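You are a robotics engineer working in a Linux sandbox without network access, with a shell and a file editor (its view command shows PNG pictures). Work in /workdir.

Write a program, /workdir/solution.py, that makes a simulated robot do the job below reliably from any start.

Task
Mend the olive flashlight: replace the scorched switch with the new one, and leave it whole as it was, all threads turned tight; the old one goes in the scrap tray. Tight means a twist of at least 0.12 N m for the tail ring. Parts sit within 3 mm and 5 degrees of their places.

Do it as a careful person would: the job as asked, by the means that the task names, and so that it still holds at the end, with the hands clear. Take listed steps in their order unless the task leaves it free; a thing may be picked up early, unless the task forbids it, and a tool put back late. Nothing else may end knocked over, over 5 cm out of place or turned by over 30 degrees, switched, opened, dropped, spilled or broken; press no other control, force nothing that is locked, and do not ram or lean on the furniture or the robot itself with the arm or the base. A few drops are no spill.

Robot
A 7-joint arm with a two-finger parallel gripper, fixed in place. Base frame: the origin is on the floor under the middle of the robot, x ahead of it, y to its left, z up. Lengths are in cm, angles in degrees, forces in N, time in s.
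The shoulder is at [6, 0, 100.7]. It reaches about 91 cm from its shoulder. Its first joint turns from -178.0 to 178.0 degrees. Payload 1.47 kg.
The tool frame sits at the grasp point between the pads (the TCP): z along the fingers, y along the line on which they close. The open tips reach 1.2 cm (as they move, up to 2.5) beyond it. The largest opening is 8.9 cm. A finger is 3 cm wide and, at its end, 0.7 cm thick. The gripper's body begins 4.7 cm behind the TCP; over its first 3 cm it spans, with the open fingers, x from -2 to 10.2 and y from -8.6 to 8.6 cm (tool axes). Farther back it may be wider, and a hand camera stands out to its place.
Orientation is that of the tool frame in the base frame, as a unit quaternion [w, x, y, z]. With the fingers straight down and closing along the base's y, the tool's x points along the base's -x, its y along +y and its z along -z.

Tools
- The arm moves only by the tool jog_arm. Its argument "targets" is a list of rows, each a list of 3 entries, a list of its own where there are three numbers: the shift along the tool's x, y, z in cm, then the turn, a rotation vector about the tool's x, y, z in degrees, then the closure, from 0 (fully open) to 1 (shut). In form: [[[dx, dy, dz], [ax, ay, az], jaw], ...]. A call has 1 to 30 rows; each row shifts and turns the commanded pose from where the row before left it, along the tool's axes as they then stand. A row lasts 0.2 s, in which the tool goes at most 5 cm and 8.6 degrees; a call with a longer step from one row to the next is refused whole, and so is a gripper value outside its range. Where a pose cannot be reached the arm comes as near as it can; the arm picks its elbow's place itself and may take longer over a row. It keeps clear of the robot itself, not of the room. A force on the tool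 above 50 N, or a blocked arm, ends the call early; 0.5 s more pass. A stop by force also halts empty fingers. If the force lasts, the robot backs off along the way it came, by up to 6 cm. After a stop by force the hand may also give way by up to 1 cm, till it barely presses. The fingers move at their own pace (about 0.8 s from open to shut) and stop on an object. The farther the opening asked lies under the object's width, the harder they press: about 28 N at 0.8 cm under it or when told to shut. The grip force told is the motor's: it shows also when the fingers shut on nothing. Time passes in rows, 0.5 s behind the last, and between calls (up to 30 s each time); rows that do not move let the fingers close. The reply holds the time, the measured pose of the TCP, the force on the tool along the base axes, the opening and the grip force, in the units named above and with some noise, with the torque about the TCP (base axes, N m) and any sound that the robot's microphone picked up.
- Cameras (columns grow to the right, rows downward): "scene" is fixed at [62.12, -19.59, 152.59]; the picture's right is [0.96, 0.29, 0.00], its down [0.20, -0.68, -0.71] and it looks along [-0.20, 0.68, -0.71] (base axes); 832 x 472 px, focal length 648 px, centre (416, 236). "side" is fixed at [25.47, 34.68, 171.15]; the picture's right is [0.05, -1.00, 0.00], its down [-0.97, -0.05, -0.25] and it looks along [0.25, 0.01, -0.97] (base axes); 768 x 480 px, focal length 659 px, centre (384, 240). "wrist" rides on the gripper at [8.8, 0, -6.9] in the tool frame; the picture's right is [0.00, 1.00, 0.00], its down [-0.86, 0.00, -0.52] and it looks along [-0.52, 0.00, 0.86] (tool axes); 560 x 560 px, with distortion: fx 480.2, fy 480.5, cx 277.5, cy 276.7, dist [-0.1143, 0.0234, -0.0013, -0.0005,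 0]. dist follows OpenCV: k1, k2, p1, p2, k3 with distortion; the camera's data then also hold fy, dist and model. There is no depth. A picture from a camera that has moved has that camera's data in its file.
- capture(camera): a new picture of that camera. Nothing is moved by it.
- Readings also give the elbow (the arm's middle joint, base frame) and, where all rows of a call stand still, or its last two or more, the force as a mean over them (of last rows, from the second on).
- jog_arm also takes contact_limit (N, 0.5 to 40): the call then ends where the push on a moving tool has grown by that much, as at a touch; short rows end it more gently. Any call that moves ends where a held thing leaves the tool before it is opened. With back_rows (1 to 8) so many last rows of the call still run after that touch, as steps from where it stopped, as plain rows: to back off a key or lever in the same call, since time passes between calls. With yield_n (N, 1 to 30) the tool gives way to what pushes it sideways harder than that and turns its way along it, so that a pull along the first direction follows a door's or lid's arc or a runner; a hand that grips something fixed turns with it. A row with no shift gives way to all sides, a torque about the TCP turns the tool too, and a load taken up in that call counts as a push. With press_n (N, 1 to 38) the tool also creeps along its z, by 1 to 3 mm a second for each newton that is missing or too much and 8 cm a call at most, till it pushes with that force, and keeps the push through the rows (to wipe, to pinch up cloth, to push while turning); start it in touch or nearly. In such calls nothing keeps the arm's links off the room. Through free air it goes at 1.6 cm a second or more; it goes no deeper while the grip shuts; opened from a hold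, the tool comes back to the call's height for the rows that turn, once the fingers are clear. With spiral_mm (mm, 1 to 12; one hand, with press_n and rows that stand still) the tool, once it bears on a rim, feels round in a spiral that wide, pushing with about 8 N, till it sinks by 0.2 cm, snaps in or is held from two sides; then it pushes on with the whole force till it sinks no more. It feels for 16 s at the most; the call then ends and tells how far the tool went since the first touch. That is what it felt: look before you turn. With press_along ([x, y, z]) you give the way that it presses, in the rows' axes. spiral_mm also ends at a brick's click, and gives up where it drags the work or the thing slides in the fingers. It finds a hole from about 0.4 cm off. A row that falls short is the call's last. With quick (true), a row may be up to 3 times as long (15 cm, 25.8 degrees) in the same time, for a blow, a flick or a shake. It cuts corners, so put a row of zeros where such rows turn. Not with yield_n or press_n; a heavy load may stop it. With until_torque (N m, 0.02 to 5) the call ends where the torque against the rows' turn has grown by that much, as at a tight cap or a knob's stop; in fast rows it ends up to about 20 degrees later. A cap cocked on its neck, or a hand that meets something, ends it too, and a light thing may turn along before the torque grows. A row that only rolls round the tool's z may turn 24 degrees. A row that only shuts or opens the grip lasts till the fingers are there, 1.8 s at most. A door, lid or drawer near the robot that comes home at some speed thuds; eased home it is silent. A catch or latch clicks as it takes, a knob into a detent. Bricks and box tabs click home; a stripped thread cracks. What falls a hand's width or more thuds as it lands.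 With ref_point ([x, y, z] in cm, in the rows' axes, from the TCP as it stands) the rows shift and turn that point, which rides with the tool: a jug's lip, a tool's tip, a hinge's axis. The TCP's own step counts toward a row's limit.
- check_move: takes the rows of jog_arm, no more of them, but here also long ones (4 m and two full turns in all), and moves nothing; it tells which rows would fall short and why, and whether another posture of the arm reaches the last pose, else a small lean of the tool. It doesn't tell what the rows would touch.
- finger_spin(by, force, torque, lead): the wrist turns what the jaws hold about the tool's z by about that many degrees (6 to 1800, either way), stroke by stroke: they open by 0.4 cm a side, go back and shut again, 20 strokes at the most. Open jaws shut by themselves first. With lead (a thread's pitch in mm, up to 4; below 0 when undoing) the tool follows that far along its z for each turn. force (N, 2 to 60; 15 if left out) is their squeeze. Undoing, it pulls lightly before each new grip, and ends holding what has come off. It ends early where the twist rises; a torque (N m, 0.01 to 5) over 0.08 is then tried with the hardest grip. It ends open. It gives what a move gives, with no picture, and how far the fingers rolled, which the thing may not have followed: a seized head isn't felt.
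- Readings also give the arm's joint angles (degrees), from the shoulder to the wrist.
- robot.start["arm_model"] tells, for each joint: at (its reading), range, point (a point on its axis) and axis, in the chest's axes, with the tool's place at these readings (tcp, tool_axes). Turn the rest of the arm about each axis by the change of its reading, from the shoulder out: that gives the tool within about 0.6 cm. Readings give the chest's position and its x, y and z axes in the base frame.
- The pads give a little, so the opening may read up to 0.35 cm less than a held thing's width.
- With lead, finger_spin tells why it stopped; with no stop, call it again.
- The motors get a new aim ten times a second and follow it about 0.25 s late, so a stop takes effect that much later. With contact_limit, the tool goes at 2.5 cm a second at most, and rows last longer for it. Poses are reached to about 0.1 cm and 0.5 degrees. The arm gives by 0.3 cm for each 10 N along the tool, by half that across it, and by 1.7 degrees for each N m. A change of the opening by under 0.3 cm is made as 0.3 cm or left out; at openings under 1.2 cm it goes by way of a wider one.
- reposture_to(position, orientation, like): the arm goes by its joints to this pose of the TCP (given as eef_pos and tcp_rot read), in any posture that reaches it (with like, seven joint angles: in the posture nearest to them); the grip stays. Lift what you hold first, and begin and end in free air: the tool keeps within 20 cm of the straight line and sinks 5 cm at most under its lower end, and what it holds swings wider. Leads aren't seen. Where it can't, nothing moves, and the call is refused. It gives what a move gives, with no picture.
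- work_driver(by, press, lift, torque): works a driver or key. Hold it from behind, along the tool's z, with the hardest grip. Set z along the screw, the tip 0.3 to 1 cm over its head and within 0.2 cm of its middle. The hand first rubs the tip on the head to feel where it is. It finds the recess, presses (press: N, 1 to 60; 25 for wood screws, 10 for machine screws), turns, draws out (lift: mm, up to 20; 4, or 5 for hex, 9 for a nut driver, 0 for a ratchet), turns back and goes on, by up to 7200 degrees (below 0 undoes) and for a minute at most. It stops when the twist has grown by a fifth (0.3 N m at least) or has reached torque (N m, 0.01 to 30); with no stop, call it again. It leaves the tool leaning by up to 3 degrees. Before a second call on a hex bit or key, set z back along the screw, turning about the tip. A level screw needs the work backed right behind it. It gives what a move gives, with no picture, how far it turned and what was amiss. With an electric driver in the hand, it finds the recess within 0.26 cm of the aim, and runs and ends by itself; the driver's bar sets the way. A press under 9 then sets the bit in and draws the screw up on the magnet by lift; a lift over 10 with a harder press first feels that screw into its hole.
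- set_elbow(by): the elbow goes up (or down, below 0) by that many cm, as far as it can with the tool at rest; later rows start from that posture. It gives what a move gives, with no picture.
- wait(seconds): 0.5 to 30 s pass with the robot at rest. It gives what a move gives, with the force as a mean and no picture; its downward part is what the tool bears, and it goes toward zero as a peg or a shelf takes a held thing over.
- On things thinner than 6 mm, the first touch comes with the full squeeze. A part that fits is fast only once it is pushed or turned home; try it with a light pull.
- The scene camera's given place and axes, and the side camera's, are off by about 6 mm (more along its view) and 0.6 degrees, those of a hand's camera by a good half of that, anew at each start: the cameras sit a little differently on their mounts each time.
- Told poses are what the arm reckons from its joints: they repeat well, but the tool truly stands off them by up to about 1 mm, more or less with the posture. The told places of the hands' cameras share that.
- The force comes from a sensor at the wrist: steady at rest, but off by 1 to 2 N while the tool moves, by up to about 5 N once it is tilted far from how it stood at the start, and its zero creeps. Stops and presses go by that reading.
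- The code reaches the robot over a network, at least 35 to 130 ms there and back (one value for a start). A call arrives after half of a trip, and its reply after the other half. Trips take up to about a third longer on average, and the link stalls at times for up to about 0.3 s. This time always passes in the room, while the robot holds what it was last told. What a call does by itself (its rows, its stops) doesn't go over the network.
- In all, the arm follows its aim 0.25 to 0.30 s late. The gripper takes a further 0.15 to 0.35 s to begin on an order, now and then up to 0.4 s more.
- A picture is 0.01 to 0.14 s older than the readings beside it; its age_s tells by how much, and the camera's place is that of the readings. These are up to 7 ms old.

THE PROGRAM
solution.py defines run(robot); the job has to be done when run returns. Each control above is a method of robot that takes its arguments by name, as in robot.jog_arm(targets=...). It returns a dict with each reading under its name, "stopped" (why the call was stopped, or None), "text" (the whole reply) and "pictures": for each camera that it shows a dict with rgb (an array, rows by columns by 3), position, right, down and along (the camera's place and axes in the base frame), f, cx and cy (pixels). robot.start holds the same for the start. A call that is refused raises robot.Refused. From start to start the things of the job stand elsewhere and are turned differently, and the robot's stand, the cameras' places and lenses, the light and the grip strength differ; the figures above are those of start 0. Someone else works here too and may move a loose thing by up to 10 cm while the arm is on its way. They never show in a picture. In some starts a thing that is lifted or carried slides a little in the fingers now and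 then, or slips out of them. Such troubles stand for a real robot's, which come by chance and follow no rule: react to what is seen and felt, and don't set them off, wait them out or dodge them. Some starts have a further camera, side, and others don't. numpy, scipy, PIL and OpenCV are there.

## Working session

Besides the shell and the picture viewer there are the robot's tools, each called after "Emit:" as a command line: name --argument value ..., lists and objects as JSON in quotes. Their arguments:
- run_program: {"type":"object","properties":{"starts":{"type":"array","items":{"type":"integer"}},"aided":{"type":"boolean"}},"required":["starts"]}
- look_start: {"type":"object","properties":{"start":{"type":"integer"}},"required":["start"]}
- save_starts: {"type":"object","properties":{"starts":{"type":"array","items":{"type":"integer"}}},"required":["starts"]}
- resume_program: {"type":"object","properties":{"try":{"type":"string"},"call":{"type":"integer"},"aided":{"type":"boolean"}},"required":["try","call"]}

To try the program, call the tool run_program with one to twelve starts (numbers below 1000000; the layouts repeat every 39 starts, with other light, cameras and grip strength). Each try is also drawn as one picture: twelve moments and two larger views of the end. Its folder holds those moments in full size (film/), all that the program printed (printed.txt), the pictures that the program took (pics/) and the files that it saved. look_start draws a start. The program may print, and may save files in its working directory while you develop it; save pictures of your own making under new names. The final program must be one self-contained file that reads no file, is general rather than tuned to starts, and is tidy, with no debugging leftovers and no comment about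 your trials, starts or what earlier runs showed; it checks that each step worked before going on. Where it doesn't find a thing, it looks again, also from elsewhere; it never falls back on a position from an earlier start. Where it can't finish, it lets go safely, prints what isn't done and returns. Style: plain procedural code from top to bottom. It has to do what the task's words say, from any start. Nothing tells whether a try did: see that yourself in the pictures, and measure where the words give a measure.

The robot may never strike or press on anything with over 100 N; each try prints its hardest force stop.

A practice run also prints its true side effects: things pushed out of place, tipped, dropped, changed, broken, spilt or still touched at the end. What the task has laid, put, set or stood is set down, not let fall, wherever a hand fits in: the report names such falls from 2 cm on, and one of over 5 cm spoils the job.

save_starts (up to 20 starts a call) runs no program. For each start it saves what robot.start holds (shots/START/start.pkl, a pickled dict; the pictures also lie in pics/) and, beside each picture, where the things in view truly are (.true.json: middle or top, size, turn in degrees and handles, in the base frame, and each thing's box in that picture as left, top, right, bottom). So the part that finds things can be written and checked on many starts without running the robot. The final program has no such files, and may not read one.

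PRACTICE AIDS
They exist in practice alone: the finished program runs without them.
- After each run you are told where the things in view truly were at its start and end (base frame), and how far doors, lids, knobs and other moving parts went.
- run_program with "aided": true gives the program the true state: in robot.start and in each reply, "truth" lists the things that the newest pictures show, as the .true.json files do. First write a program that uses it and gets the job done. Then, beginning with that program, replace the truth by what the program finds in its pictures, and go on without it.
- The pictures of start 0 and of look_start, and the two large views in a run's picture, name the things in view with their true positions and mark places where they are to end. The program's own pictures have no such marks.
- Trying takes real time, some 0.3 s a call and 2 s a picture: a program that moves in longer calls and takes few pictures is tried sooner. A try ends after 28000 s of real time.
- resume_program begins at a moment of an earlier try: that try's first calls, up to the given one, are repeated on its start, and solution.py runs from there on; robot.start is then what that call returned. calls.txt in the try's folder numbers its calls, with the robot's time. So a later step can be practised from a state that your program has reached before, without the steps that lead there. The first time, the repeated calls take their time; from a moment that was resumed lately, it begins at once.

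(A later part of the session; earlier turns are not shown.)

View /workdir/dev/s.jpg

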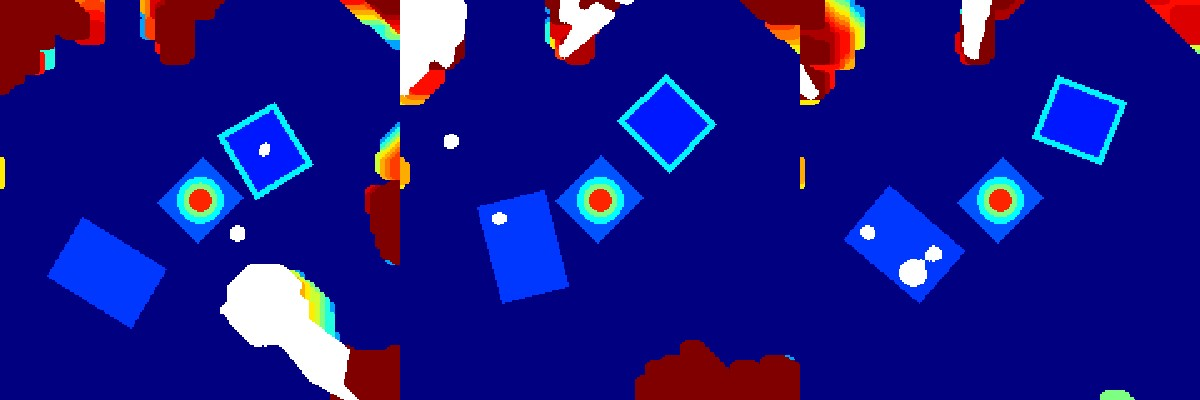

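```bash
cd /workdir && wc -l src/*.py && cat dev/mk.sh && cat src/p0.py src/p1.py
```

```text
   63 src/p0.py
  284 src/p1.py
  149 src/p2.py
  194 src/p3.py
  296 src/p4.py
  270 src/p5.py
 1256 total
cd /workdir; cat src/p[0-9].py ${1:+dev/debug.py} $2 > solution.py; python3 -c "import solution" && wc -l solution.py
"""Mends the olive flashlight: ring, boot and spacer off, switches exchanged, all put back and tightened.

Lengths are in cm. The parts are solids of revolution, so each is found by fitting its outline to pictures.
A body is (shape, foot, axis): the shape's name, the middle of its lower end and its unit axis.
"""
from types import SimpleNamespace

import cv2
import numpy as np
from scipy.spatial.transform import Rotation

UP = np.array([0.0, 0.0, 1.0])
WIDEST = 8.9

# Colours as log(red / green) and log(blue / green), with their spreads.
NOTHING, OTHER, DARK, WOOD, WHITE, OLIVE, ORANGE, RED, GOLD, BLUE, BROWN = range(11)
HUES = {WOOD: (0.13, -0.27, 0.045, 0.06), WHITE: (0.02, -0.05, 0.06, 0.07), OLIVE: (-0.06, -0.55, 0.08, 0.13),
        ORANGE: (0.64, -0.78, 0.11, 0.19), RED: (0.83, -0.08, 0.18, 0.1), GOLD: (0.27, -0.66, 0.08, 0.13),
        BLUE: (-0.42, 0.24, 0.13, 0.1)}

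# What else a colour may show as, in shade or blended with its neighbour.
KIN = {GOLD: (ORANGE,), RED: (ORANGE,), BROWN: (DARK, GOLD, WOOD)}

# Shapes as coaxial pieces: low, high, outer radius below, outer radius above, inner radius, colour.
SHAPES = {
    "tail ring": [(0.05, 2.35, 1.79, 1.79, 1.52, OLIVE), (2.35, 2.5, 1.79, 1.64, 0.86, OLIVE)],
    "boot": [(0, 0.28, 0.68, 0.68, 0.38, ORANGE), (0.28, 0.42, 1.16, 1.16, 0, ORANGE), (0.42, 1.38, 0.79, 0.73, 0, ORANGE)],
    "spacer": [(0.07, 1.13, 1.15, 1.15, 0.74, WHITE)],
    "new switch": [(0, 0.6, 0.25, 0.38, 0, GOLD), (0.6, 0.8, 1.17, 1.17, 0, RED), (0.6, 0.8, 1.17, 1.17, 0.97, GOLD),
                   (0.8, 1.71, 0.69, 0.69, 0, WHITE), (1.71, 2.07, 0.21, 0.21, 0, DARK)],
    "old switch": [(0, 0.6, 0.25, 0.38, 0, OTHER), (0.6, 0.8, 1.17, 1.17, 0, BROWN), (0.72, 0.8, 1.14, 1.14, 0.97, GOLD),
                   (0.8, 1.71, 0.69, 0.69, 0, DARK), (1.71, 2.07, 0.21, 0.21, 0, DARK)],
    "neck": [(-0.07, 0.85, 1.46, 1.46, 1.29, OTHER), (0.3, 0.63, 1.29, 1.29, 0.88, WHITE)],
    "tail": [(0, 2.35, 1.79, 1.79, 0, OLIVE), (2.35, 2.5, 1.79, 1.64, 0, OLIVE), (2.5, 3.12, 0.77, 0.74, 0, ORANGE)],
    "nest": [(0, 0.8, 1.0, 1.0, 0.6, WHITE)],
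}

# The tilts at which a loose part can lie, and the height of its foot over the neck's when it is in its seat.
RESTS = {"tail ring": (0, 90, 180), "boot": (0, 30, 90, 115, 180), "spacer": (0, 90), "nest": (0,),
         "new switch": (0, 33, 118, 145), "old switch": (0, 33, 118, 145)}
SEATS = {"neck": 0.0, "tail": 0.0, "old switch": 0.0, "new switch": 0.0, "spacer": 0.8, "boot": 1.78, "tail ring": 0.5}

# The score from which a part counts as found; grey things with straight edges come close to the spacer's look.
FOUND = {"tail ring": 0.48, "boot": 0.48, "spacer": 0.6, "new switch": 0.43, "old switch": 0.48}

# How far over a part's foot the finger tips end, the opening that they come with, and the one that they close to.
GRIPS = {"tail ring": (0.35, 5.0, 2.8), "boot": (0.7, 3.0, 1.0), "spacer": (0.35, 3.6, 1.6),
         "old switch": (1.1, 2.8, 0.7), "new switch": (1.0, 2.8, 0.7)}
PITCH, TORQUE = 0.15, 0.25

# Heights over the bench, and the sides of the flat things on it.
NECK_HEIGHT, SOCKET_HEIGHT, PLATE_HEIGHT, MAT_HEIGHT, TRAY_FLOOR, TRAY_RIM = 11.8, 2.6, 0.8, 0.6, 0.4, 2.4
PLATE_SIDES, MAT_SIDES, TRAY_SIDES = (9.6, 9.6), (10.4, 15), (10.3, 12.3)
CELL, CELLS = 0.25, 360

# How far from an outline its edges are sought, round by round of a fit.
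FINE_SPANS = (0.15, 0.1, 0.07, 0.05)
SPANS = (0.25, 0.18, 0.12, 0.08, 0.05, 0.05)
WIDE_SPANS = (0.7, 0.6, 0.5, 0.4, 0.3, 0.2, 0.12, 0.07, 0.05)

state = SimpleNamespace()


# ---------------------------------------------------------------- geometry

def unit(vector):
    return np.asarray(vector, float) / max(np.linalg.norm(vector), 1e-9)


def turn(rotvec):
    return Rotation.from_rotvec(rotvec).as_matrix()


def rotvec_of(rotation):
    return Rotation.from_matrix(rotation).as_rotvec()


def degrees_between(a, b):
    return np.degrees(np.arccos(np.clip(a @ b, -1, 1)))


def heading(degrees):
    return np.array([np.cos(np.radians(degrees)), np.sin(np.radians(degrees)), 0.0])


def frame_of(axis):
    side = unit(np.cross((0, 1, 0) if abs(axis[2]) > 0.9 else UP, axis))
    return np.column_stack([side, np.cross(axis, side), axis])


def length_of(shape):
    return SHAPES[shape][-1][1]


def middle_of(body):
    shape, foot, axis = body
    return foot + axis * length_of(shape) / 2


def depth_below_middle(shape, axis):
    """How far the lowest point of a part lies under its middle."""
    corners = np.array([c for low, high, below, above, *_ in SHAPES[shape] for c in ((below, low), (above, high))])
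    return np.max(corners[:, 0] * np.hypot(axis[0], axis[1]) - (corners[:, 1] - length_of(shape) / 2) * axis[2])


def tip_reach(opening):
    """How far the finger tips stand beyond the TCP."""
    return float(np.interp(opening, [0, 1.5, 3, 4, 5, 7, WIDEST], [2.42, 2.52, 2.48, 2.4, 2.28, 1.85, 1.23]))


# ---------------------------------------------------------------- pictures

def hue_of(rgb):
    logs = np.log(rgb + 8)
    return logs[..., ::2] - logs[..., 1:2]


def colour_cast(rgb):
    """A camera's colour cast, read off the wood of the bench."""
    pixels = cv2.blur(np.asarray(rgb, np.float32), (3, 3))[::4, ::4].reshape(-1, 3)
    hues = hue_of(pixels[(pixels.max(1) > 70) & (pixels.max(1) < 245)]) - (0.13, -0.255)
    cast = np.zeros(2)
    for radius in (0.2, 0.13, 0.09):
        near = np.linalg.norm(hues - cast, axis=1) < radius
        cast = np.median(hues[near], 0) if near.any() else cast
    return cast.astype(np.float32)


def read_picture(shot, cast):
    """A picture with its camera model, its colour labels and the channels in which edges are sought."""
    rgb = cv2.GaussianBlur(np.asarray(shot["rgb"], np.float32), (0, 0), 0.7)
    hue = hue_of(rgb) - cast
    misfit = np.stack([((hue[..., 0] - r) / dr) ** 2 + ((hue[..., 1] - b) / db) ** 2 for r, b, dr, db in HUES.values()])
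    labels = np.where(misfit.min(0) < 8, np.array(list(HUES))[misfit.argmin(0)], OTHER).astype(np.uint8)
    labels[(rgb.max(2) < 55) & np.isin(labels, (OTHER, WOOD, WHITE))] = DARK
    labels[(rgb.max(2) < 70) & np.isin(labels, (OTHER, ORANGE, GOLD))] = BROWN
    mixed = cv2.transform(rgb, np.array([[1 / 3, 1 / 3, 1 / 3], [0.9, -0.9, 0], [0.45, 0.45, -0.9]]))
    return SimpleNamespace(labels=labels, mixed=mixed, eye=np.array(shot["position"], float),
                           axes=np.column_stack([shot["right"], shot["down"], shot["along"]]),
                           focal=np.array([shot["f"], shot.get("fy", shot["f"])]),
                           centre=np.array([shot["cx"], shot["cy"]]), dist=shot.get("dist", np.zeros(5)))


def remounted(pic, mount):
    """The picture with its camera shifted and turned about the camera's own axes."""
    return SimpleNamespace(**{**vars(pic), "eye": pic.eye + pic.axes @ mount[:3], "axes": pic.axes @ turn(mount[3:])})


def project(pic, points):
    p = (points - pic.eye) @ pic.axes
    x, y = (np.clip(p[..., i] / np.maximum(p[..., 2], 0.01), -1.2, 1.2) for i in (0, 1))
    k1, k2, p1, p2, k3 = pic.dist
    r2 = x * x + y * y
    gain = 1 + r2 * (k1 + r2 * (k2 + r2 * k3))
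    u = x * gain + 2 * p1 * x * y + p2 * (r2 + 2 * x * x)
    v = y * gain + 2 * p2 * x * y + p1 * (r2 + 2 * y * y)
    return np.stack([u, v], -1) * pic.focal + pic.centre


def ray_of(pic, pixel):
    flat = cv2.undistortPoints(np.reshape((pixel - pic.centre) / pic.focal, (1, 1, 2)), np.eye(3), pic.dist)
    return unit(pic.axes @ (*flat.ravel(), 1))


def blanked(pic, *solids):
    """The picture with convex solids, each given by its corners, marked as showing nothing."""
    labels = pic.labels.copy()
    for corners in solids:
        cv2.fillConvexPoly(labels, cv2.convexHull(np.rint(project(pic, corners)).astype(np.int32)), NOTHING)
    return SimpleNamespace(**{**vars(pic), "labels": labels})


def finger_solids(place, axes, opening):
    gap, tip = opening / 2 - 0.04, tip_reach(opening) + 0.12
    return [place + np.array([(x, side * (gap + y), z) for x in (-1.55, 1.62) for y in widths
                              for z in (-4, -2, front)]) @ axes.T
            for side in (-1, 1) for widths, front in (((0, 0.95), tip), ((0, 1.5), tip - 1.3), ((0.3, 3), tip - 3))]


def solid_round(foot, axis, rims):
    """Corners of a round solid with the given (radius, height) rims."""
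    return np.array([foot + frame_of(axis) @ (radius * heading(angle) + height * UP)
                     for radius, height in rims for angle in range(0, 360, 20)])


def labels_at(pic, points):
    """The colour label at which each point shows; NOTHING outside the picture."""
    u, v = np.moveaxis(np.rint(project(pic, points)).astype(int), -1, 0)
    rows, columns = pic.labels.shape
    seen = (u > 2) & (v > 2) & (u < columns - 3) & (v < rows - 3)
    return np.where(seen, pic.labels[np.clip(v, 0, rows - 1), np.clip(u, 0, columns - 1)], NOTHING)


# ---------------------------------------------------------------- fitting shapes to pictures

def section_of(pieces):
    """A shape's half section as a raster of colours, 0.02 cm a cell, from 0.2 cm under its foot."""
    height, radius = np.mgrid[-0.19:3.4:0.02, 0.01:2:0.02]
    section = np.zeros(height.shape, np.uint8)
    for low, high, below, above, inner, colour in pieces:
        outer = np.interp(height, (low, high), (below, above))
        section[(height > low) & (height < high) & (radius > inner) & (radius < outer)] = colour
    return section


SECTIONS = {shape: section_of(pieces) for shape, pieces in SHAPES.items()}
CORES = {shape: cv2.erode(section, np.ones((3, 3))) for shape, section in SECTIONS.items()}


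def trace(body, points, eye, sections, start):
    """The colour of the body on each line from a point towards the eye, counted from start cm along it."""
    shape, foot, axis = body
    ways = (eye - points) / np.linalg.norm(eye - points, axis=1, keepdims=True)
    along = ((middle_of(body) - points) * ways).sum(1)[:, None] + np.arange(2.3, -2.3, -0.06)
    p, d = (points - foot) @ frame_of(axis), ways @ frame_of(axis)
    x, y, z = (p[:, i, None] + along * d[:, i, None] for i in range(3))
    rows, columns = sections[shape].shape
    hits = sections[shape][np.clip((z + 0.2) * 50, 0, rows - 1).astype(int),
                           np.minimum(np.hypot(x, y) * 50, columns - 1).astype(int)] * (along > start)
    return hits[np.arange(len(points)), (hits > 0).argmax(1)]


def outline(body, pic, others):
    """Points and tangents of those rims and flanks of a body that the picture can show."""
    shape, foot, axis = body
    frame = frame_of(axis)
    eye = (pic.eye - foot) @ frame
    rims, rows = set(), []
    for low, high, below, above, inner, _ in SHAPES[shape]:
        rims |= {(below, low), (above, high), (inner, low), (inner, high)}
        if np.hypot(eye[0], eye[1]) > below:
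            for angle in np.arctan2(eye[1], eye[0]) + np.array([-1, 1]) * np.arccos(below / np.hypot(eye[0], eye[1])):
                rows += [(below + (above - below) * (h - low) / (high - low), angle, h, 1)
                         for h in np.arange(low + 0.1, high - 0.06, 0.15)]
    for radius, height in sorted(rims):
        rows += [(radius, angle, height, 0) for angle in np.linspace(0, 2 * np.pi, int(radius * 40), endpoint=False)]
    radius, angle, height, flank = np.array(rows).T
    points = foot + np.column_stack([radius * np.cos(angle), radius * np.sin(angle), height]) @ frame.T
    tangents = np.column_stack([-np.sin(angle) * (1 - flank), np.cos(angle) * (1 - flank), flank]) @ frame.T
    seen = np.flatnonzero(labels_at(pic, points) != NOTHING)
    for screen in (body, *others):
        seen = seen[trace(screen, points[seen], pic.eye, CORES, 0.02) == NOTHING]
    cells = np.floor(project(pic, points[seen]) / pic.focal * np.linalg.norm(eye) / 0.09) @ (1, 10000)
    seen = seen[np.unique(cells, return_index=True)[1]]
    return points[seen], tangents[seen]


def nearest_edges(pic, points, tangents, span):
    """For each outline point the edge found across it within span pixels: place, normal and strength."""
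    pixels = project(pic, points)
    along = project(pic, points + 0.01 * tangents) - pixels
    along /= np.linalg.norm(along, axis=1, keepdims=True) + 1e-9
    normals = along[:, ::-1] * (1, -1)
    steps = np.arange(-np.ceil(span) - 2, np.ceil(span) + 2.1, 0.5)
    left, profile, right = (
        cv2.remap(pic.mixed, ((pixels + aside * along)[:, None] + steps[:, None] * normals[:, None]).astype(np.float32),
                  None, cv2.INTER_LINEAR, borderMode=cv2.BORDER_REPLICATE) for aside in (-1, 0, 1))
    slope = np.linalg.norm(profile[:, 2:] - profile[:, :-2], axis=2)
    before, middle, after, steps = slope[:, :-2], slope[:, 1:-1], slope[:, 2:], steps[2:-2]
    grain = (0.04 * (profile[:, 2:-2, 0] + 30)) ** 2 + ((right - left)[:, 2:-2] ** 2).sum(2)
    strength = middle ** 2 / (middle ** 2 + grain) * (middle >= before) * (middle >= after)
    best = np.arange(len(points)), (strength * np.exp(-0.5 * (steps / (0.6 * span)) ** 2)).argmax(1)
    peak = (after - before)[best] / (2 * (2 * middle - before - after)[best] + 1e-6)
    return pixels + (steps[best[1]] + 0.5 * np.clip(peak, -0.5, 0.5))[:, None] * normals, normals, strength[best]


def fit_outline(pics, body, spread, others=(), spans=SPANS):
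    """Moves a body onto the edges in the pictures.

    spread holds how far it may plausibly move: x, y, z, two tilts, and optionally six for the camera's mount.
    Returns the body, the share of its outline that lies on edges, and the correction of the mount.
    """
    shape, foot, axis = body
    middle, sides = middle_of(body), frame_of(axis)[:, :2]
    spread = np.array(spread, float)
    change = np.zeros(len(spread))

    def carry(points, by):
        return middle + by[:3] + (points - middle) @ turn(sides @ by[3:5]).T

    def seen_from(pic, by):
        return remounted(pic, by[5:]) if len(by) > 5 else pic

    def misses(by):
        return np.concatenate([((project(seen_from(pic, by), carry(points, by)) - edges) * normals).sum(1)
                               for pic, points, edges, normals, _, _ in matches])

    for span in spans:
        rotation, matches = turn(sides @ change[3:5]), []
        for pic in pics:
            view = seen_from(pic, change)
            points, tangents = outline((shape, carry(foot, change), rotation @ axis), view, others)
            if len(points) >= 12:
                pixels = max(1.5, span * pic.focal[0] / np.linalg.norm(middle - pic.eye))
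                matches.append((pic, middle + (points - middle - change[:3]) @ rotation,
                                *nearest_edges(view, points, tangents, pixels), np.full(len(points), 0.4 * pixels)))
        if not matches:
            return body, 0.0, np.zeros(6)
        strength, scale = (np.concatenate([match[i] for match in matches]) for i in (4, 5))
        miss, step = misses(change), np.zeros(len(change))
        slopes = np.column_stack([(misses(change + nudge) - miss) / 1e-4 for nudge in 1e-4 * np.eye(len(change))])
        for _ in range(4):
            weighted = slopes.T * 0.1 * strength / (1 + ((miss + slopes @ step) / scale) ** 2)
            step = -np.linalg.solve(weighted @ slopes + np.diag(spread ** -2), weighted @ miss + change / spread ** 2)
        change = change + step
    backing = strength * np.exp(-0.5 * (miss + slopes @ step) ** 2)
    around = np.concatenate([edges - edges.mean(0) for _, _, edges, *_ in matches])
    sectors = np.floor(np.arctan2(*around.T) / np.pi * 3)
    support = np.mean([np.sqrt(backing[sectors == sector].mean()) for sector in set(sectors)]) ** 2
    return (shape, carry(foot, change), turn(sides @ change[3:5]) @ axis), support, change[5:]


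def match_colours(pic, body, reach=0.0, others=()):
    """Slides a body across the view, by up to reach cm, to where its colours show best.

    Returns the shift, a score (own colours found, less those that go on outside the outline) and the share in view.
    """
    middle = middle_of(body)
    across = frame_of(unit(pic.eye - middle))[:, :2]
    half, slack = int(max(SHAPES[body[0]][0][2], 1.3) / 0.12) + 8, int(reach / 0.12)
    steps = 0.12 * np.arange(-half - slack, half + slack + 1)
    grid = middle + np.stack(np.meshgrid(steps, steps), -1) @ across.T
    seen = labels_at(pic, grid)
    for other in others:
        if (other[1] - middle) @ (pic.eye - middle) > 0:
            seen[trace(other, grid.reshape(-1, 3), pic.eye, SECTIONS, 0).reshape(seen.shape) != NOTHING] = NOTHING
    inner = grid[slack:len(steps) - slack, slack:len(steps) - slack]
    model = trace(body, inner.reshape(-1, 3), pic.eye, SECTIONS, -9).reshape(inner.shape[:2])
    border = (cv2.dilate(model, np.ones((9, 9))) > 0) & (cv2.dilate(model, np.ones((3, 3))) == 0)

    def overlap(image, template):
        return cv2.matchTemplate(image.astype(np.float32), template.astype(np.float32), cv2.TM_CCORR)

    def shares(template, labels):
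        in_view = overlap(seen != NOTHING, template) + 3
        return np.array([overlap(seen == label, template) / in_view for label in labels])

    weights = {colour: np.sqrt((model == colour).sum()) for colour in np.unique(model) if colour > OTHER}
    score = np.zeros((2 * slack + 1,) * 2)
    for colour, weight in weights.items():
        labels = (colour, *KIN.get(colour, ()))
        score += np.maximum(shares(model == colour, labels) - shares(border, labels), 0).sum(0) * weight / sum(weights.values())
    row, column = np.unravel_index(score.argmax(), score.shape)
    shown = overlap(seen != NOTHING, model != NOTHING)[row, column] / (model != NOTHING).sum()
    return across @ (column - slack, row - slack) * 0.12, score.max(), shown
```

```bash
cd /workdir && cat src/p2.py src/p3.py
```

```text
# ---------------------------------------------------------------- the arm

class Trouble(Exception):
    """The job cannot be carried on."""


class Mishap(Exception):
    """A step went wrong in a way that a fresh look and another try can mend."""


def note(reply):
    """Keeps the newest readings, and notices when the held part is gone."""
    state.reply = reply
    if state.held and (reply["opening"] < state.opening + 0.12 or "left the tool" in (reply["stopped"] or "")):
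        shape = state.held[0]
        state.held, state.last_seen[shape] = None, pose()[0]
        raise Mishap(f"the {shape} slipped from the fingers")
    return reply


def pose():
    return np.array(state.reply["eef_pos"], float), Rotation.from_quat(np.roll(state.reply["tcp_rot"], -1)).as_matrix()


def pointing(way, azimuth):
    """Tool axes with z along way, tipped there from straight down with x towards the azimuth."""
    level = np.column_stack([heading(azimuth), heading(azimuth - 90), -UP])
    return turn(unit(np.cross(-UP, way)) * np.radians(degrees_between(-UP, way))) @ level


def bearing(point):
    return np.degrees(np.arctan2(point[1] - state.shoulder[1], point[0] - state.shoulder[0]))


def roll_for(place, axes):
    """About where the last joint stands at a pose."""
    return (bearing(place - 25 * axes[:, 2]) - np.degrees(np.arctan2(axes[1, 1], axes[0, 1])) + 90) % 360 - 180


def read_arm_model(start):
    model, origin, axes = start["arm_model"], np.array(start["chest position"]), np.array(start["chest axes"])
    state.pivots = origin + np.array(model["point"] + [model["tcp"]]) @ axes
    state.hinges = np.array([unit(axis) for axis in model["axis"]]) @ axes
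    state.rest, state.rest_axes = np.array(model["at"]), (np.array(model["tool_axes"]) @ axes).T
    state.limits, state.shoulder = np.array(model["range"]), state.pivots[0]


def arm_at(joints):
    """The joints' points with the TCP last, their axes, and the tool's axes."""
    rotation, points, hinges = np.eye(3), [state.pivots[0]], []
    for i, own in enumerate(turn(state.hinges * np.radians(joints - state.rest)[:, None])):
        hinges.append(rotation @ state.hinges[i])
        rotation = rotation @ own
        points.append(points[-1] + rotation @ (state.pivots[i + 1] - state.pivots[i]))
    return np.array(points), np.array(hinges), rotation @ state.rest_axes


def joints_for(place, axes):
    """Joint angles with the elbow up that reach the pose with room to spare, or None."""
    joints = np.array([bearing(place - 25 * axes[:, 2]), 20, 0, 90, 0, 70, roll_for(place, axes)])
    free = [0, 1, 3, 4, 5, 6]
    for _ in range(25):
        points, hinges, reached = arm_at(joints)
        miss = np.r_[place - points[-1], 30 * rotvec_of(axes @ reached.T)]
        if np.linalg.norm(miss) < 0.02:
            inside = (joints > state.limits[:, 0] + 10).all() and (joints < state.limits[:, 1] - 10).all()
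            return joints if inside and joints[3] > 24 and joints[5] > 12 else None
        slopes = np.c_[np.cross(hinges, points[-1] - points[:-1]), 30 * hinges][free]
        step = np.degrees(np.linalg.solve(slopes @ slopes.T + np.eye(6), slopes @ miss))
        joints[free] += step / max(1, np.abs(step).max() / 25)
    return None


def closure():
    return float(np.clip(1 - state.opening / WIDEST, 0, 1))


def grip(opening):
    state.opening = opening
    return note(state.robot.jog_arm(targets=[[[0, 0, 0], [0, 0, 0], closure()]]))["opening"]


def move(place, axes=None, step=2.5, **limits):
    """Moves the tool in a straight line; tells whether it got there."""
    start, start_axes = pose()
    axes = start_axes if axes is None else axes
    rotvec = rotvec_of(start_axes.T @ axes)
    count = int(max(np.linalg.norm(place - start) / step, np.degrees(np.linalg.norm(rotvec)) / 8)) + 1
    rows = [[((place - start) / count @ start_axes @ turn(rotvec * i / count)).tolist(),
             np.degrees(rotvec / count).tolist(), closure()] for i in range(count)]
    for first in range(0, count, 30):
        if note(state.robot.jog_arm(targets=rows[first:first + 30], **limits))["stopped"]:
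            return False
    return np.linalg.norm(pose()[0] - place) < 0.3


def settle(place, axes):
    """Moves to a nearby pose and trims off what is left."""
    for _ in range(3):
        arrived = move(place, axes, step=1.5, contact_limit=10)
        if not arrived or np.linalg.norm(pose()[0] - place) < 0.035:
            break
    return arrived


def feel(place, force):
    """Creeps towards a place; tells whether something was touched on the way."""
    return not move(place, step=0.1, contact_limit=force)


def roll(degrees, rise=0.0):
    """Turns the tool about its own axis, clockwise as seen from above, while it rises evenly."""
    count = int(np.ceil(abs(degrees) / 20))
    rows = [[[0, 0, -rise / count], [0, 0, degrees / count], closure()]] * count
    return not note(state.robot.jog_arm(targets=rows))["stopped"]


def load():
    """The upward force on the resting tool."""
    return note(state.robot.wait(seconds=0.5))["mean force"][2]


def aloft(place):
    return np.array([place[0], place[1], max(place[2], state.neck[2] + 8.5)])


def rise():
    place = pose()[0]
    if aloft(place)[2] - place[2] > 0.5 and not move(aloft(place)):
        move(aloft(pose()[0] - 6 * heading(bearing(place))))


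def travel(place, axes):
    """Goes up over the flashlight's height, across by the joints with the elbow up, and down to a pose."""
    rise()
    joints = joints_for(aloft(place), axes)
    if joints is None:
        raise Mishap("a pose is out of reach")
    if np.abs(joints - state.reply["joint angles"]).max() > 1:
        quaternion = np.roll(Rotation.from_matrix(axes).as_quat(), 1)
        try:
            note(state.robot.reposture_to(position=aloft(place).tolist(), orientation=quaternion.tolist(),
                                          like=joints.tolist()))
        except state.robot.Refused:
            move(aloft(place), axes)
    if np.linalg.norm(pose()[0] - aloft(place)) > 1 or aloft(place)[2] > place[2] and not move(place, axes):
        raise Mishap("the arm did not get where it was sent")


# ---------------------------------------------------------------- the map of the bench

def map_points(height, every=1):
    """The map's cells as points at a height over the bench."""
    steps = (np.arange(0, CELLS, every) + every / 2) * CELL
    x, y = np.meshgrid(state.corner[0] + steps, state.corner[1] + steps, indexing="ij")
    return np.stack([x, y, np.full(x.shape, state.corner[2] + height)], -1)


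def cells_of(points):
    cells = np.clip(((points[..., :2] - state.corner[:2]) / CELL).astype(int), 0, CELLS - 1)
    return cells[..., 0], cells[..., 1]


def disc(radius):
    return cv2.getStructuringElement(cv2.MORPH_ELLIPSE, (2 * round(radius / CELL) + 1,) * 2)


def distance_from(point):
    return np.linalg.norm(map_points(0)[..., :2] - point[:2], axis=-1)


def depth_in(mask):
    return cv2.distanceTransform(mask.astype(np.uint8), cv2.DIST_L2, 5) * CELL


def on_floor(point):
    return np.array([point[0], point[1], state.floor[cells_of(point)]])


def without_flashlight(pic):
    return blanked(pic, solid_round(state.neck, UP, ((2.75, SOCKET_HEIGHT - NECK_HEIGHT), (2.75, -7.5))),
                   solid_round(state.neck, UP, ((2.1, -8), (2.1, 2.6), (1, 3.4))))


def find_rectangle(pics, colour, height, sides, within=35):
    """The cells of the patch of one colour that comes nearest to the given sides, and by how much it misses them."""
    labels = np.array([labels_at(without_flashlight(pic), map_points(height)) for pic in pics])
    patches = (labels == colour).sum(0) > 0.5 * (labels != NOTHING).sum(0)
    patches = (patches & (distance_from(state.neck) < within)).astype(np.uint8)
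    cells, least = np.zeros(patches.shape, np.uint8), np.inf
    for contour in cv2.findContours(cv2.morphologyEx(patches, cv2.MORPH_OPEN, disc(0.5)), cv2.RETR_EXTERNAL,
                                    cv2.CHAIN_APPROX_SIMPLE)[0]:
        box = cv2.minAreaRect(contour)
        miss = np.abs((np.sort(box[1]) + 1) * CELL - sides).max()
        if miss < least and min(box[1]) * CELL > 3:
            cells, least = cv2.fillConvexPoly(0 * cells, np.rint(cv2.boxPoints(box)).astype(np.int32), 1), miss
    return cells > 0, least


def carve_clutter(pics):
    """Heights of what stands on the bench: each column ends where the bare bench shows through it."""
    bare = cv2.dilate((state.mat | state.tray | state.plate).astype(np.uint8), disc(1.5)) > 0
    solid, heights = np.ones((CELLS // 3,) * 2, bool), np.zeros((CELLS // 3,) * 2, np.float32)
    pics = [without_flashlight(pic) for pic in pics]
    for pic in pics:
        mottled = cv2.morphologyEx(pic.labels, cv2.MORPH_GRADIENT, np.ones((5, 5))) > 0
        pic.labels[mottled & (cv2.erode(pic.labels, np.ones((5, 5))) != NOTHING)] = OTHER
    for height in np.arange(0, 17, 1.5):
        points, clear, seen = map_points(height, 3), 0, 0
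        for pic in pics:
            labels = labels_at(pic, points)
            behind = points + (points - pic.eye) * height / (pic.eye[2] - points[0, 0, 2])
            clear = clear + ((labels == WOOD) | bare[cells_of(behind)] & np.isin(labels, (WHITE, RED, BLUE)))
            seen = seen + (labels != NOTHING)
        solid &= clear < np.clip(0.45 * seen, 1, 2)
        heights[solid] = height + 1.5
    heights = cv2.morphologyEx(heights, cv2.MORPH_OPEN, np.ones((3, 3)))
    heights[cv2.dilate(heights, np.ones((7, 7))) < 5] = 0
    heights = cv2.dilate(cv2.resize(heights, (CELLS, CELLS), interpolation=cv2.INTER_NEAREST), disc(0.75))
    return heights * (~bare & (distance_from(state.neck) > 7))


def draw_map():
    """Works out what parts can rest on, and what the hand has to keep off."""
    radius = distance_from(state.neck)
    floor = np.select([radius < 3.5, state.plate, state.tray, state.mat],
                      [SOCKET_HEIGHT, PLATE_HEIGHT, TRAY_FLOOR, MAT_HEIGHT])
    fixed = np.select([radius < 1.7, radius < 2.6, state.tray & (depth_in(state.tray) < 1)],
                      [NECK_HEIGHT + 0.9, 4.5, TRAY_RIM])
    state.floor = state.corner[2] + floor
    state.heights = state.corner[2] + np.maximum.reduce([floor, fixed, state.clutter])


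def loose_things(pic, body=None):
    """The cells in which a picture shows something lying about, apart from the given body."""
    pic = without_flashlight(pic)
    if body:
        radius = max(piece[2] for piece in SHAPES[body[0]]) + 0.3
        pic = blanked(pic, solid_round(body[1], body[2], ((radius, -0.2), (radius, length_of(body[0]) + 0.2))))
    labels = labels_at(pic, map_points(MAT_HEIGHT))
    odd = ~np.isin(labels, (NOTHING, WOOD, BLUE))
    for cells, colour in ((state.plate, WHITE), (state.tray, RED)):
        odd &= (labels != colour) | (cv2.dilate(cells.astype(np.uint8), disc(1.5)) == 0)
    odd = cv2.morphologyEx(odd.astype(np.uint8), cv2.MORPH_OPEN, np.ones((2, 2)))
    return cv2.morphologyEx(cv2.morphologyEx(odd, cv2.MORPH_CLOSE, disc(0.75)), cv2.MORPH_OPEN, disc(0.5)) > 0


# ---------------------------------------------------------------- finding things in pictures

def spot_tail(pic):
    """The ray to an orange button ringed with olive, and a rough range along it; None if none shows."""
    count, blobs, stats, centres = cv2.connectedComponentsWithStats((pic.labels == ORANGE).astype(np.uint8))
    best, found = 0.45, None
    for i in range(1, count):
        radius = np.sqrt(stats[i, cv2.CC_STAT_AREA] / np.pi) + 0.5
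        around = np.rint([centres[i] + (1.45 * radius + 1) * heading(angle)[:2] for angle in range(0, 360, 10)])
        u, v = np.clip(around.astype(int), 0, np.array(blobs.shape[::-1]) - 1).T
        share = np.mean(pic.labels[v, u] == OLIVE)
        if radius > 3 and share > best:
            best, found = share, (pic.eye, ray_of(pic, centres[i]), 0.85 * pic.focal[0] / radius)
    return found


def meeting_point(sightings):
    """The point that agrees best with some (eye, ray, rough range) sightings."""
    weights = [np.eye(3) - np.outer(ray, ray) * (1 - (8 / reach) ** 2) for _, ray, reach in sightings]
    return np.linalg.solve(sum(weights), sum(w @ (eye + ray * reach) for w, (eye, ray, reach) in zip(weights, sightings)))


def judged(pics, body, spread, others=()):
    """A body fitted to pictures, with a score from 0 to 1 for its edges and colours."""
    body, support, _ = fit_outline(pics, body, spread, others)
    _, colours, shown = match_colours(pics[-1], body, others=others)
    return (0.6 * support + 0.4 * colours) * min(1, shown / 0.85), body


def best_of(fits):
    return max(fits, key=lambda fit: fit[0])


def axes_at(tilts):
    return [UP * np.cos(np.radians(tilt)) + heading(azimuth) * np.sin(np.radians(tilt))
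            for tilt in tilts for azimuth in (range(0, 360, 30) if tilt % 180 else (0,))]


def laid_down(pic, shape, ground, axis):
    """A part lying on the ground with a given axis, slid to where its colours show best, with their score."""
    middle = ground + UP * depth_below_middle(shape, axis)
    shift, score, _ = match_colours(pic, (shape, middle - axis * length_of(shape) / 2, axis), 1.0)
    way = middle + shift - pic.eye
    middle = pic.eye + way * (middle[2] - pic.eye[2]) / way[2]
    return score + 0.1 * (abs(axis[2]) > 0.99), (shape, middle - axis * length_of(shape) / 2, axis)


def best_pose(pic, shape, ground, tilts, rise=0.12):
    """Tries the ways in which a part can lie near a point of the ground; returns the best score and body.

    A part may also lean on an edge, so a middling fit is tried again at the tilts around it.
    """
    spread = (0.3, 0.3, rise, 0.12, 0.12)
    tries = sorted((laid_down(pic, shape, ground, axis) for axis in axes_at(tilts)), key=lambda entry: -entry[0])
    if tries[0][0] < 0.15:
        return 0.0, tries[0][1]
    fits = [judged([pic], body, spread) for _, body in tries[:5]]
    if 0.35 < best_of(fits)[0] < 0.68:
        for _, (_, _, axis) in sorted(fits, key=lambda fit: -fit[0])[:2]:
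            leaning = [laid_down(pic, shape, ground, unit(axis + frame_of(axis) @ heading(azimuth) / 3))[1]
                       for azimuth in range(0, 360, 60)]
            fits += [(score - 0.03, body) for score, body in (judged([pic], body, spread) for body in leaning)]
    return best_of(fits)


def patches_like(pic, shape):
    """Points of the bench where a part's colours show in a patch of its size, best first."""
    points = map_points(0)
    points[..., 2] = state.floor + 0.9
    labels, radius = labels_at(pic, points), max(piece[2] for piece in SHAPES[shape])
    inner, outer = (disc(r) / disc(r).sum() for r in (radius, 2 * radius))
    response = np.zeros(labels.shape, np.float32)
    for colour in {label for *_, own in SHAPES[shape] for label in (own, *KIN.get(own, ()))} - {OTHER}:
        mask = (labels == colour).astype(np.float32)
        response += np.maximum(cv2.filter2D(mask, -1, inner) - 1.7 * cv2.filter2D(mask, -1, outer), 0)
    response[state.clutter > 0] = 0
    found = []
    while len(found) < 6 and response.max() > 0.06:
        found.append(on_floor(points[np.unravel_index(response.argmax(), response.shape)]))
        response[distance_from(found[-1]) < 2] = 0
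    return found


def find_part(pic, shape):
    """The best score and body of a part lying in view, where no other kind of thing fits better."""
    pic, best = without_flashlight(pic), (0.0, None)
    for ground in patches_like(pic, shape):
        score, body = best_pose(pic, shape, ground, RESTS[shape])
        if score > max(best[0], 0.35) and all(best_pose(pic, rival, ground, RESTS[rival])[0] < score
                                              for rival in RESTS if rival != shape):
            best = score, body
        if best[0] > 0.65:
            break
    return best
```

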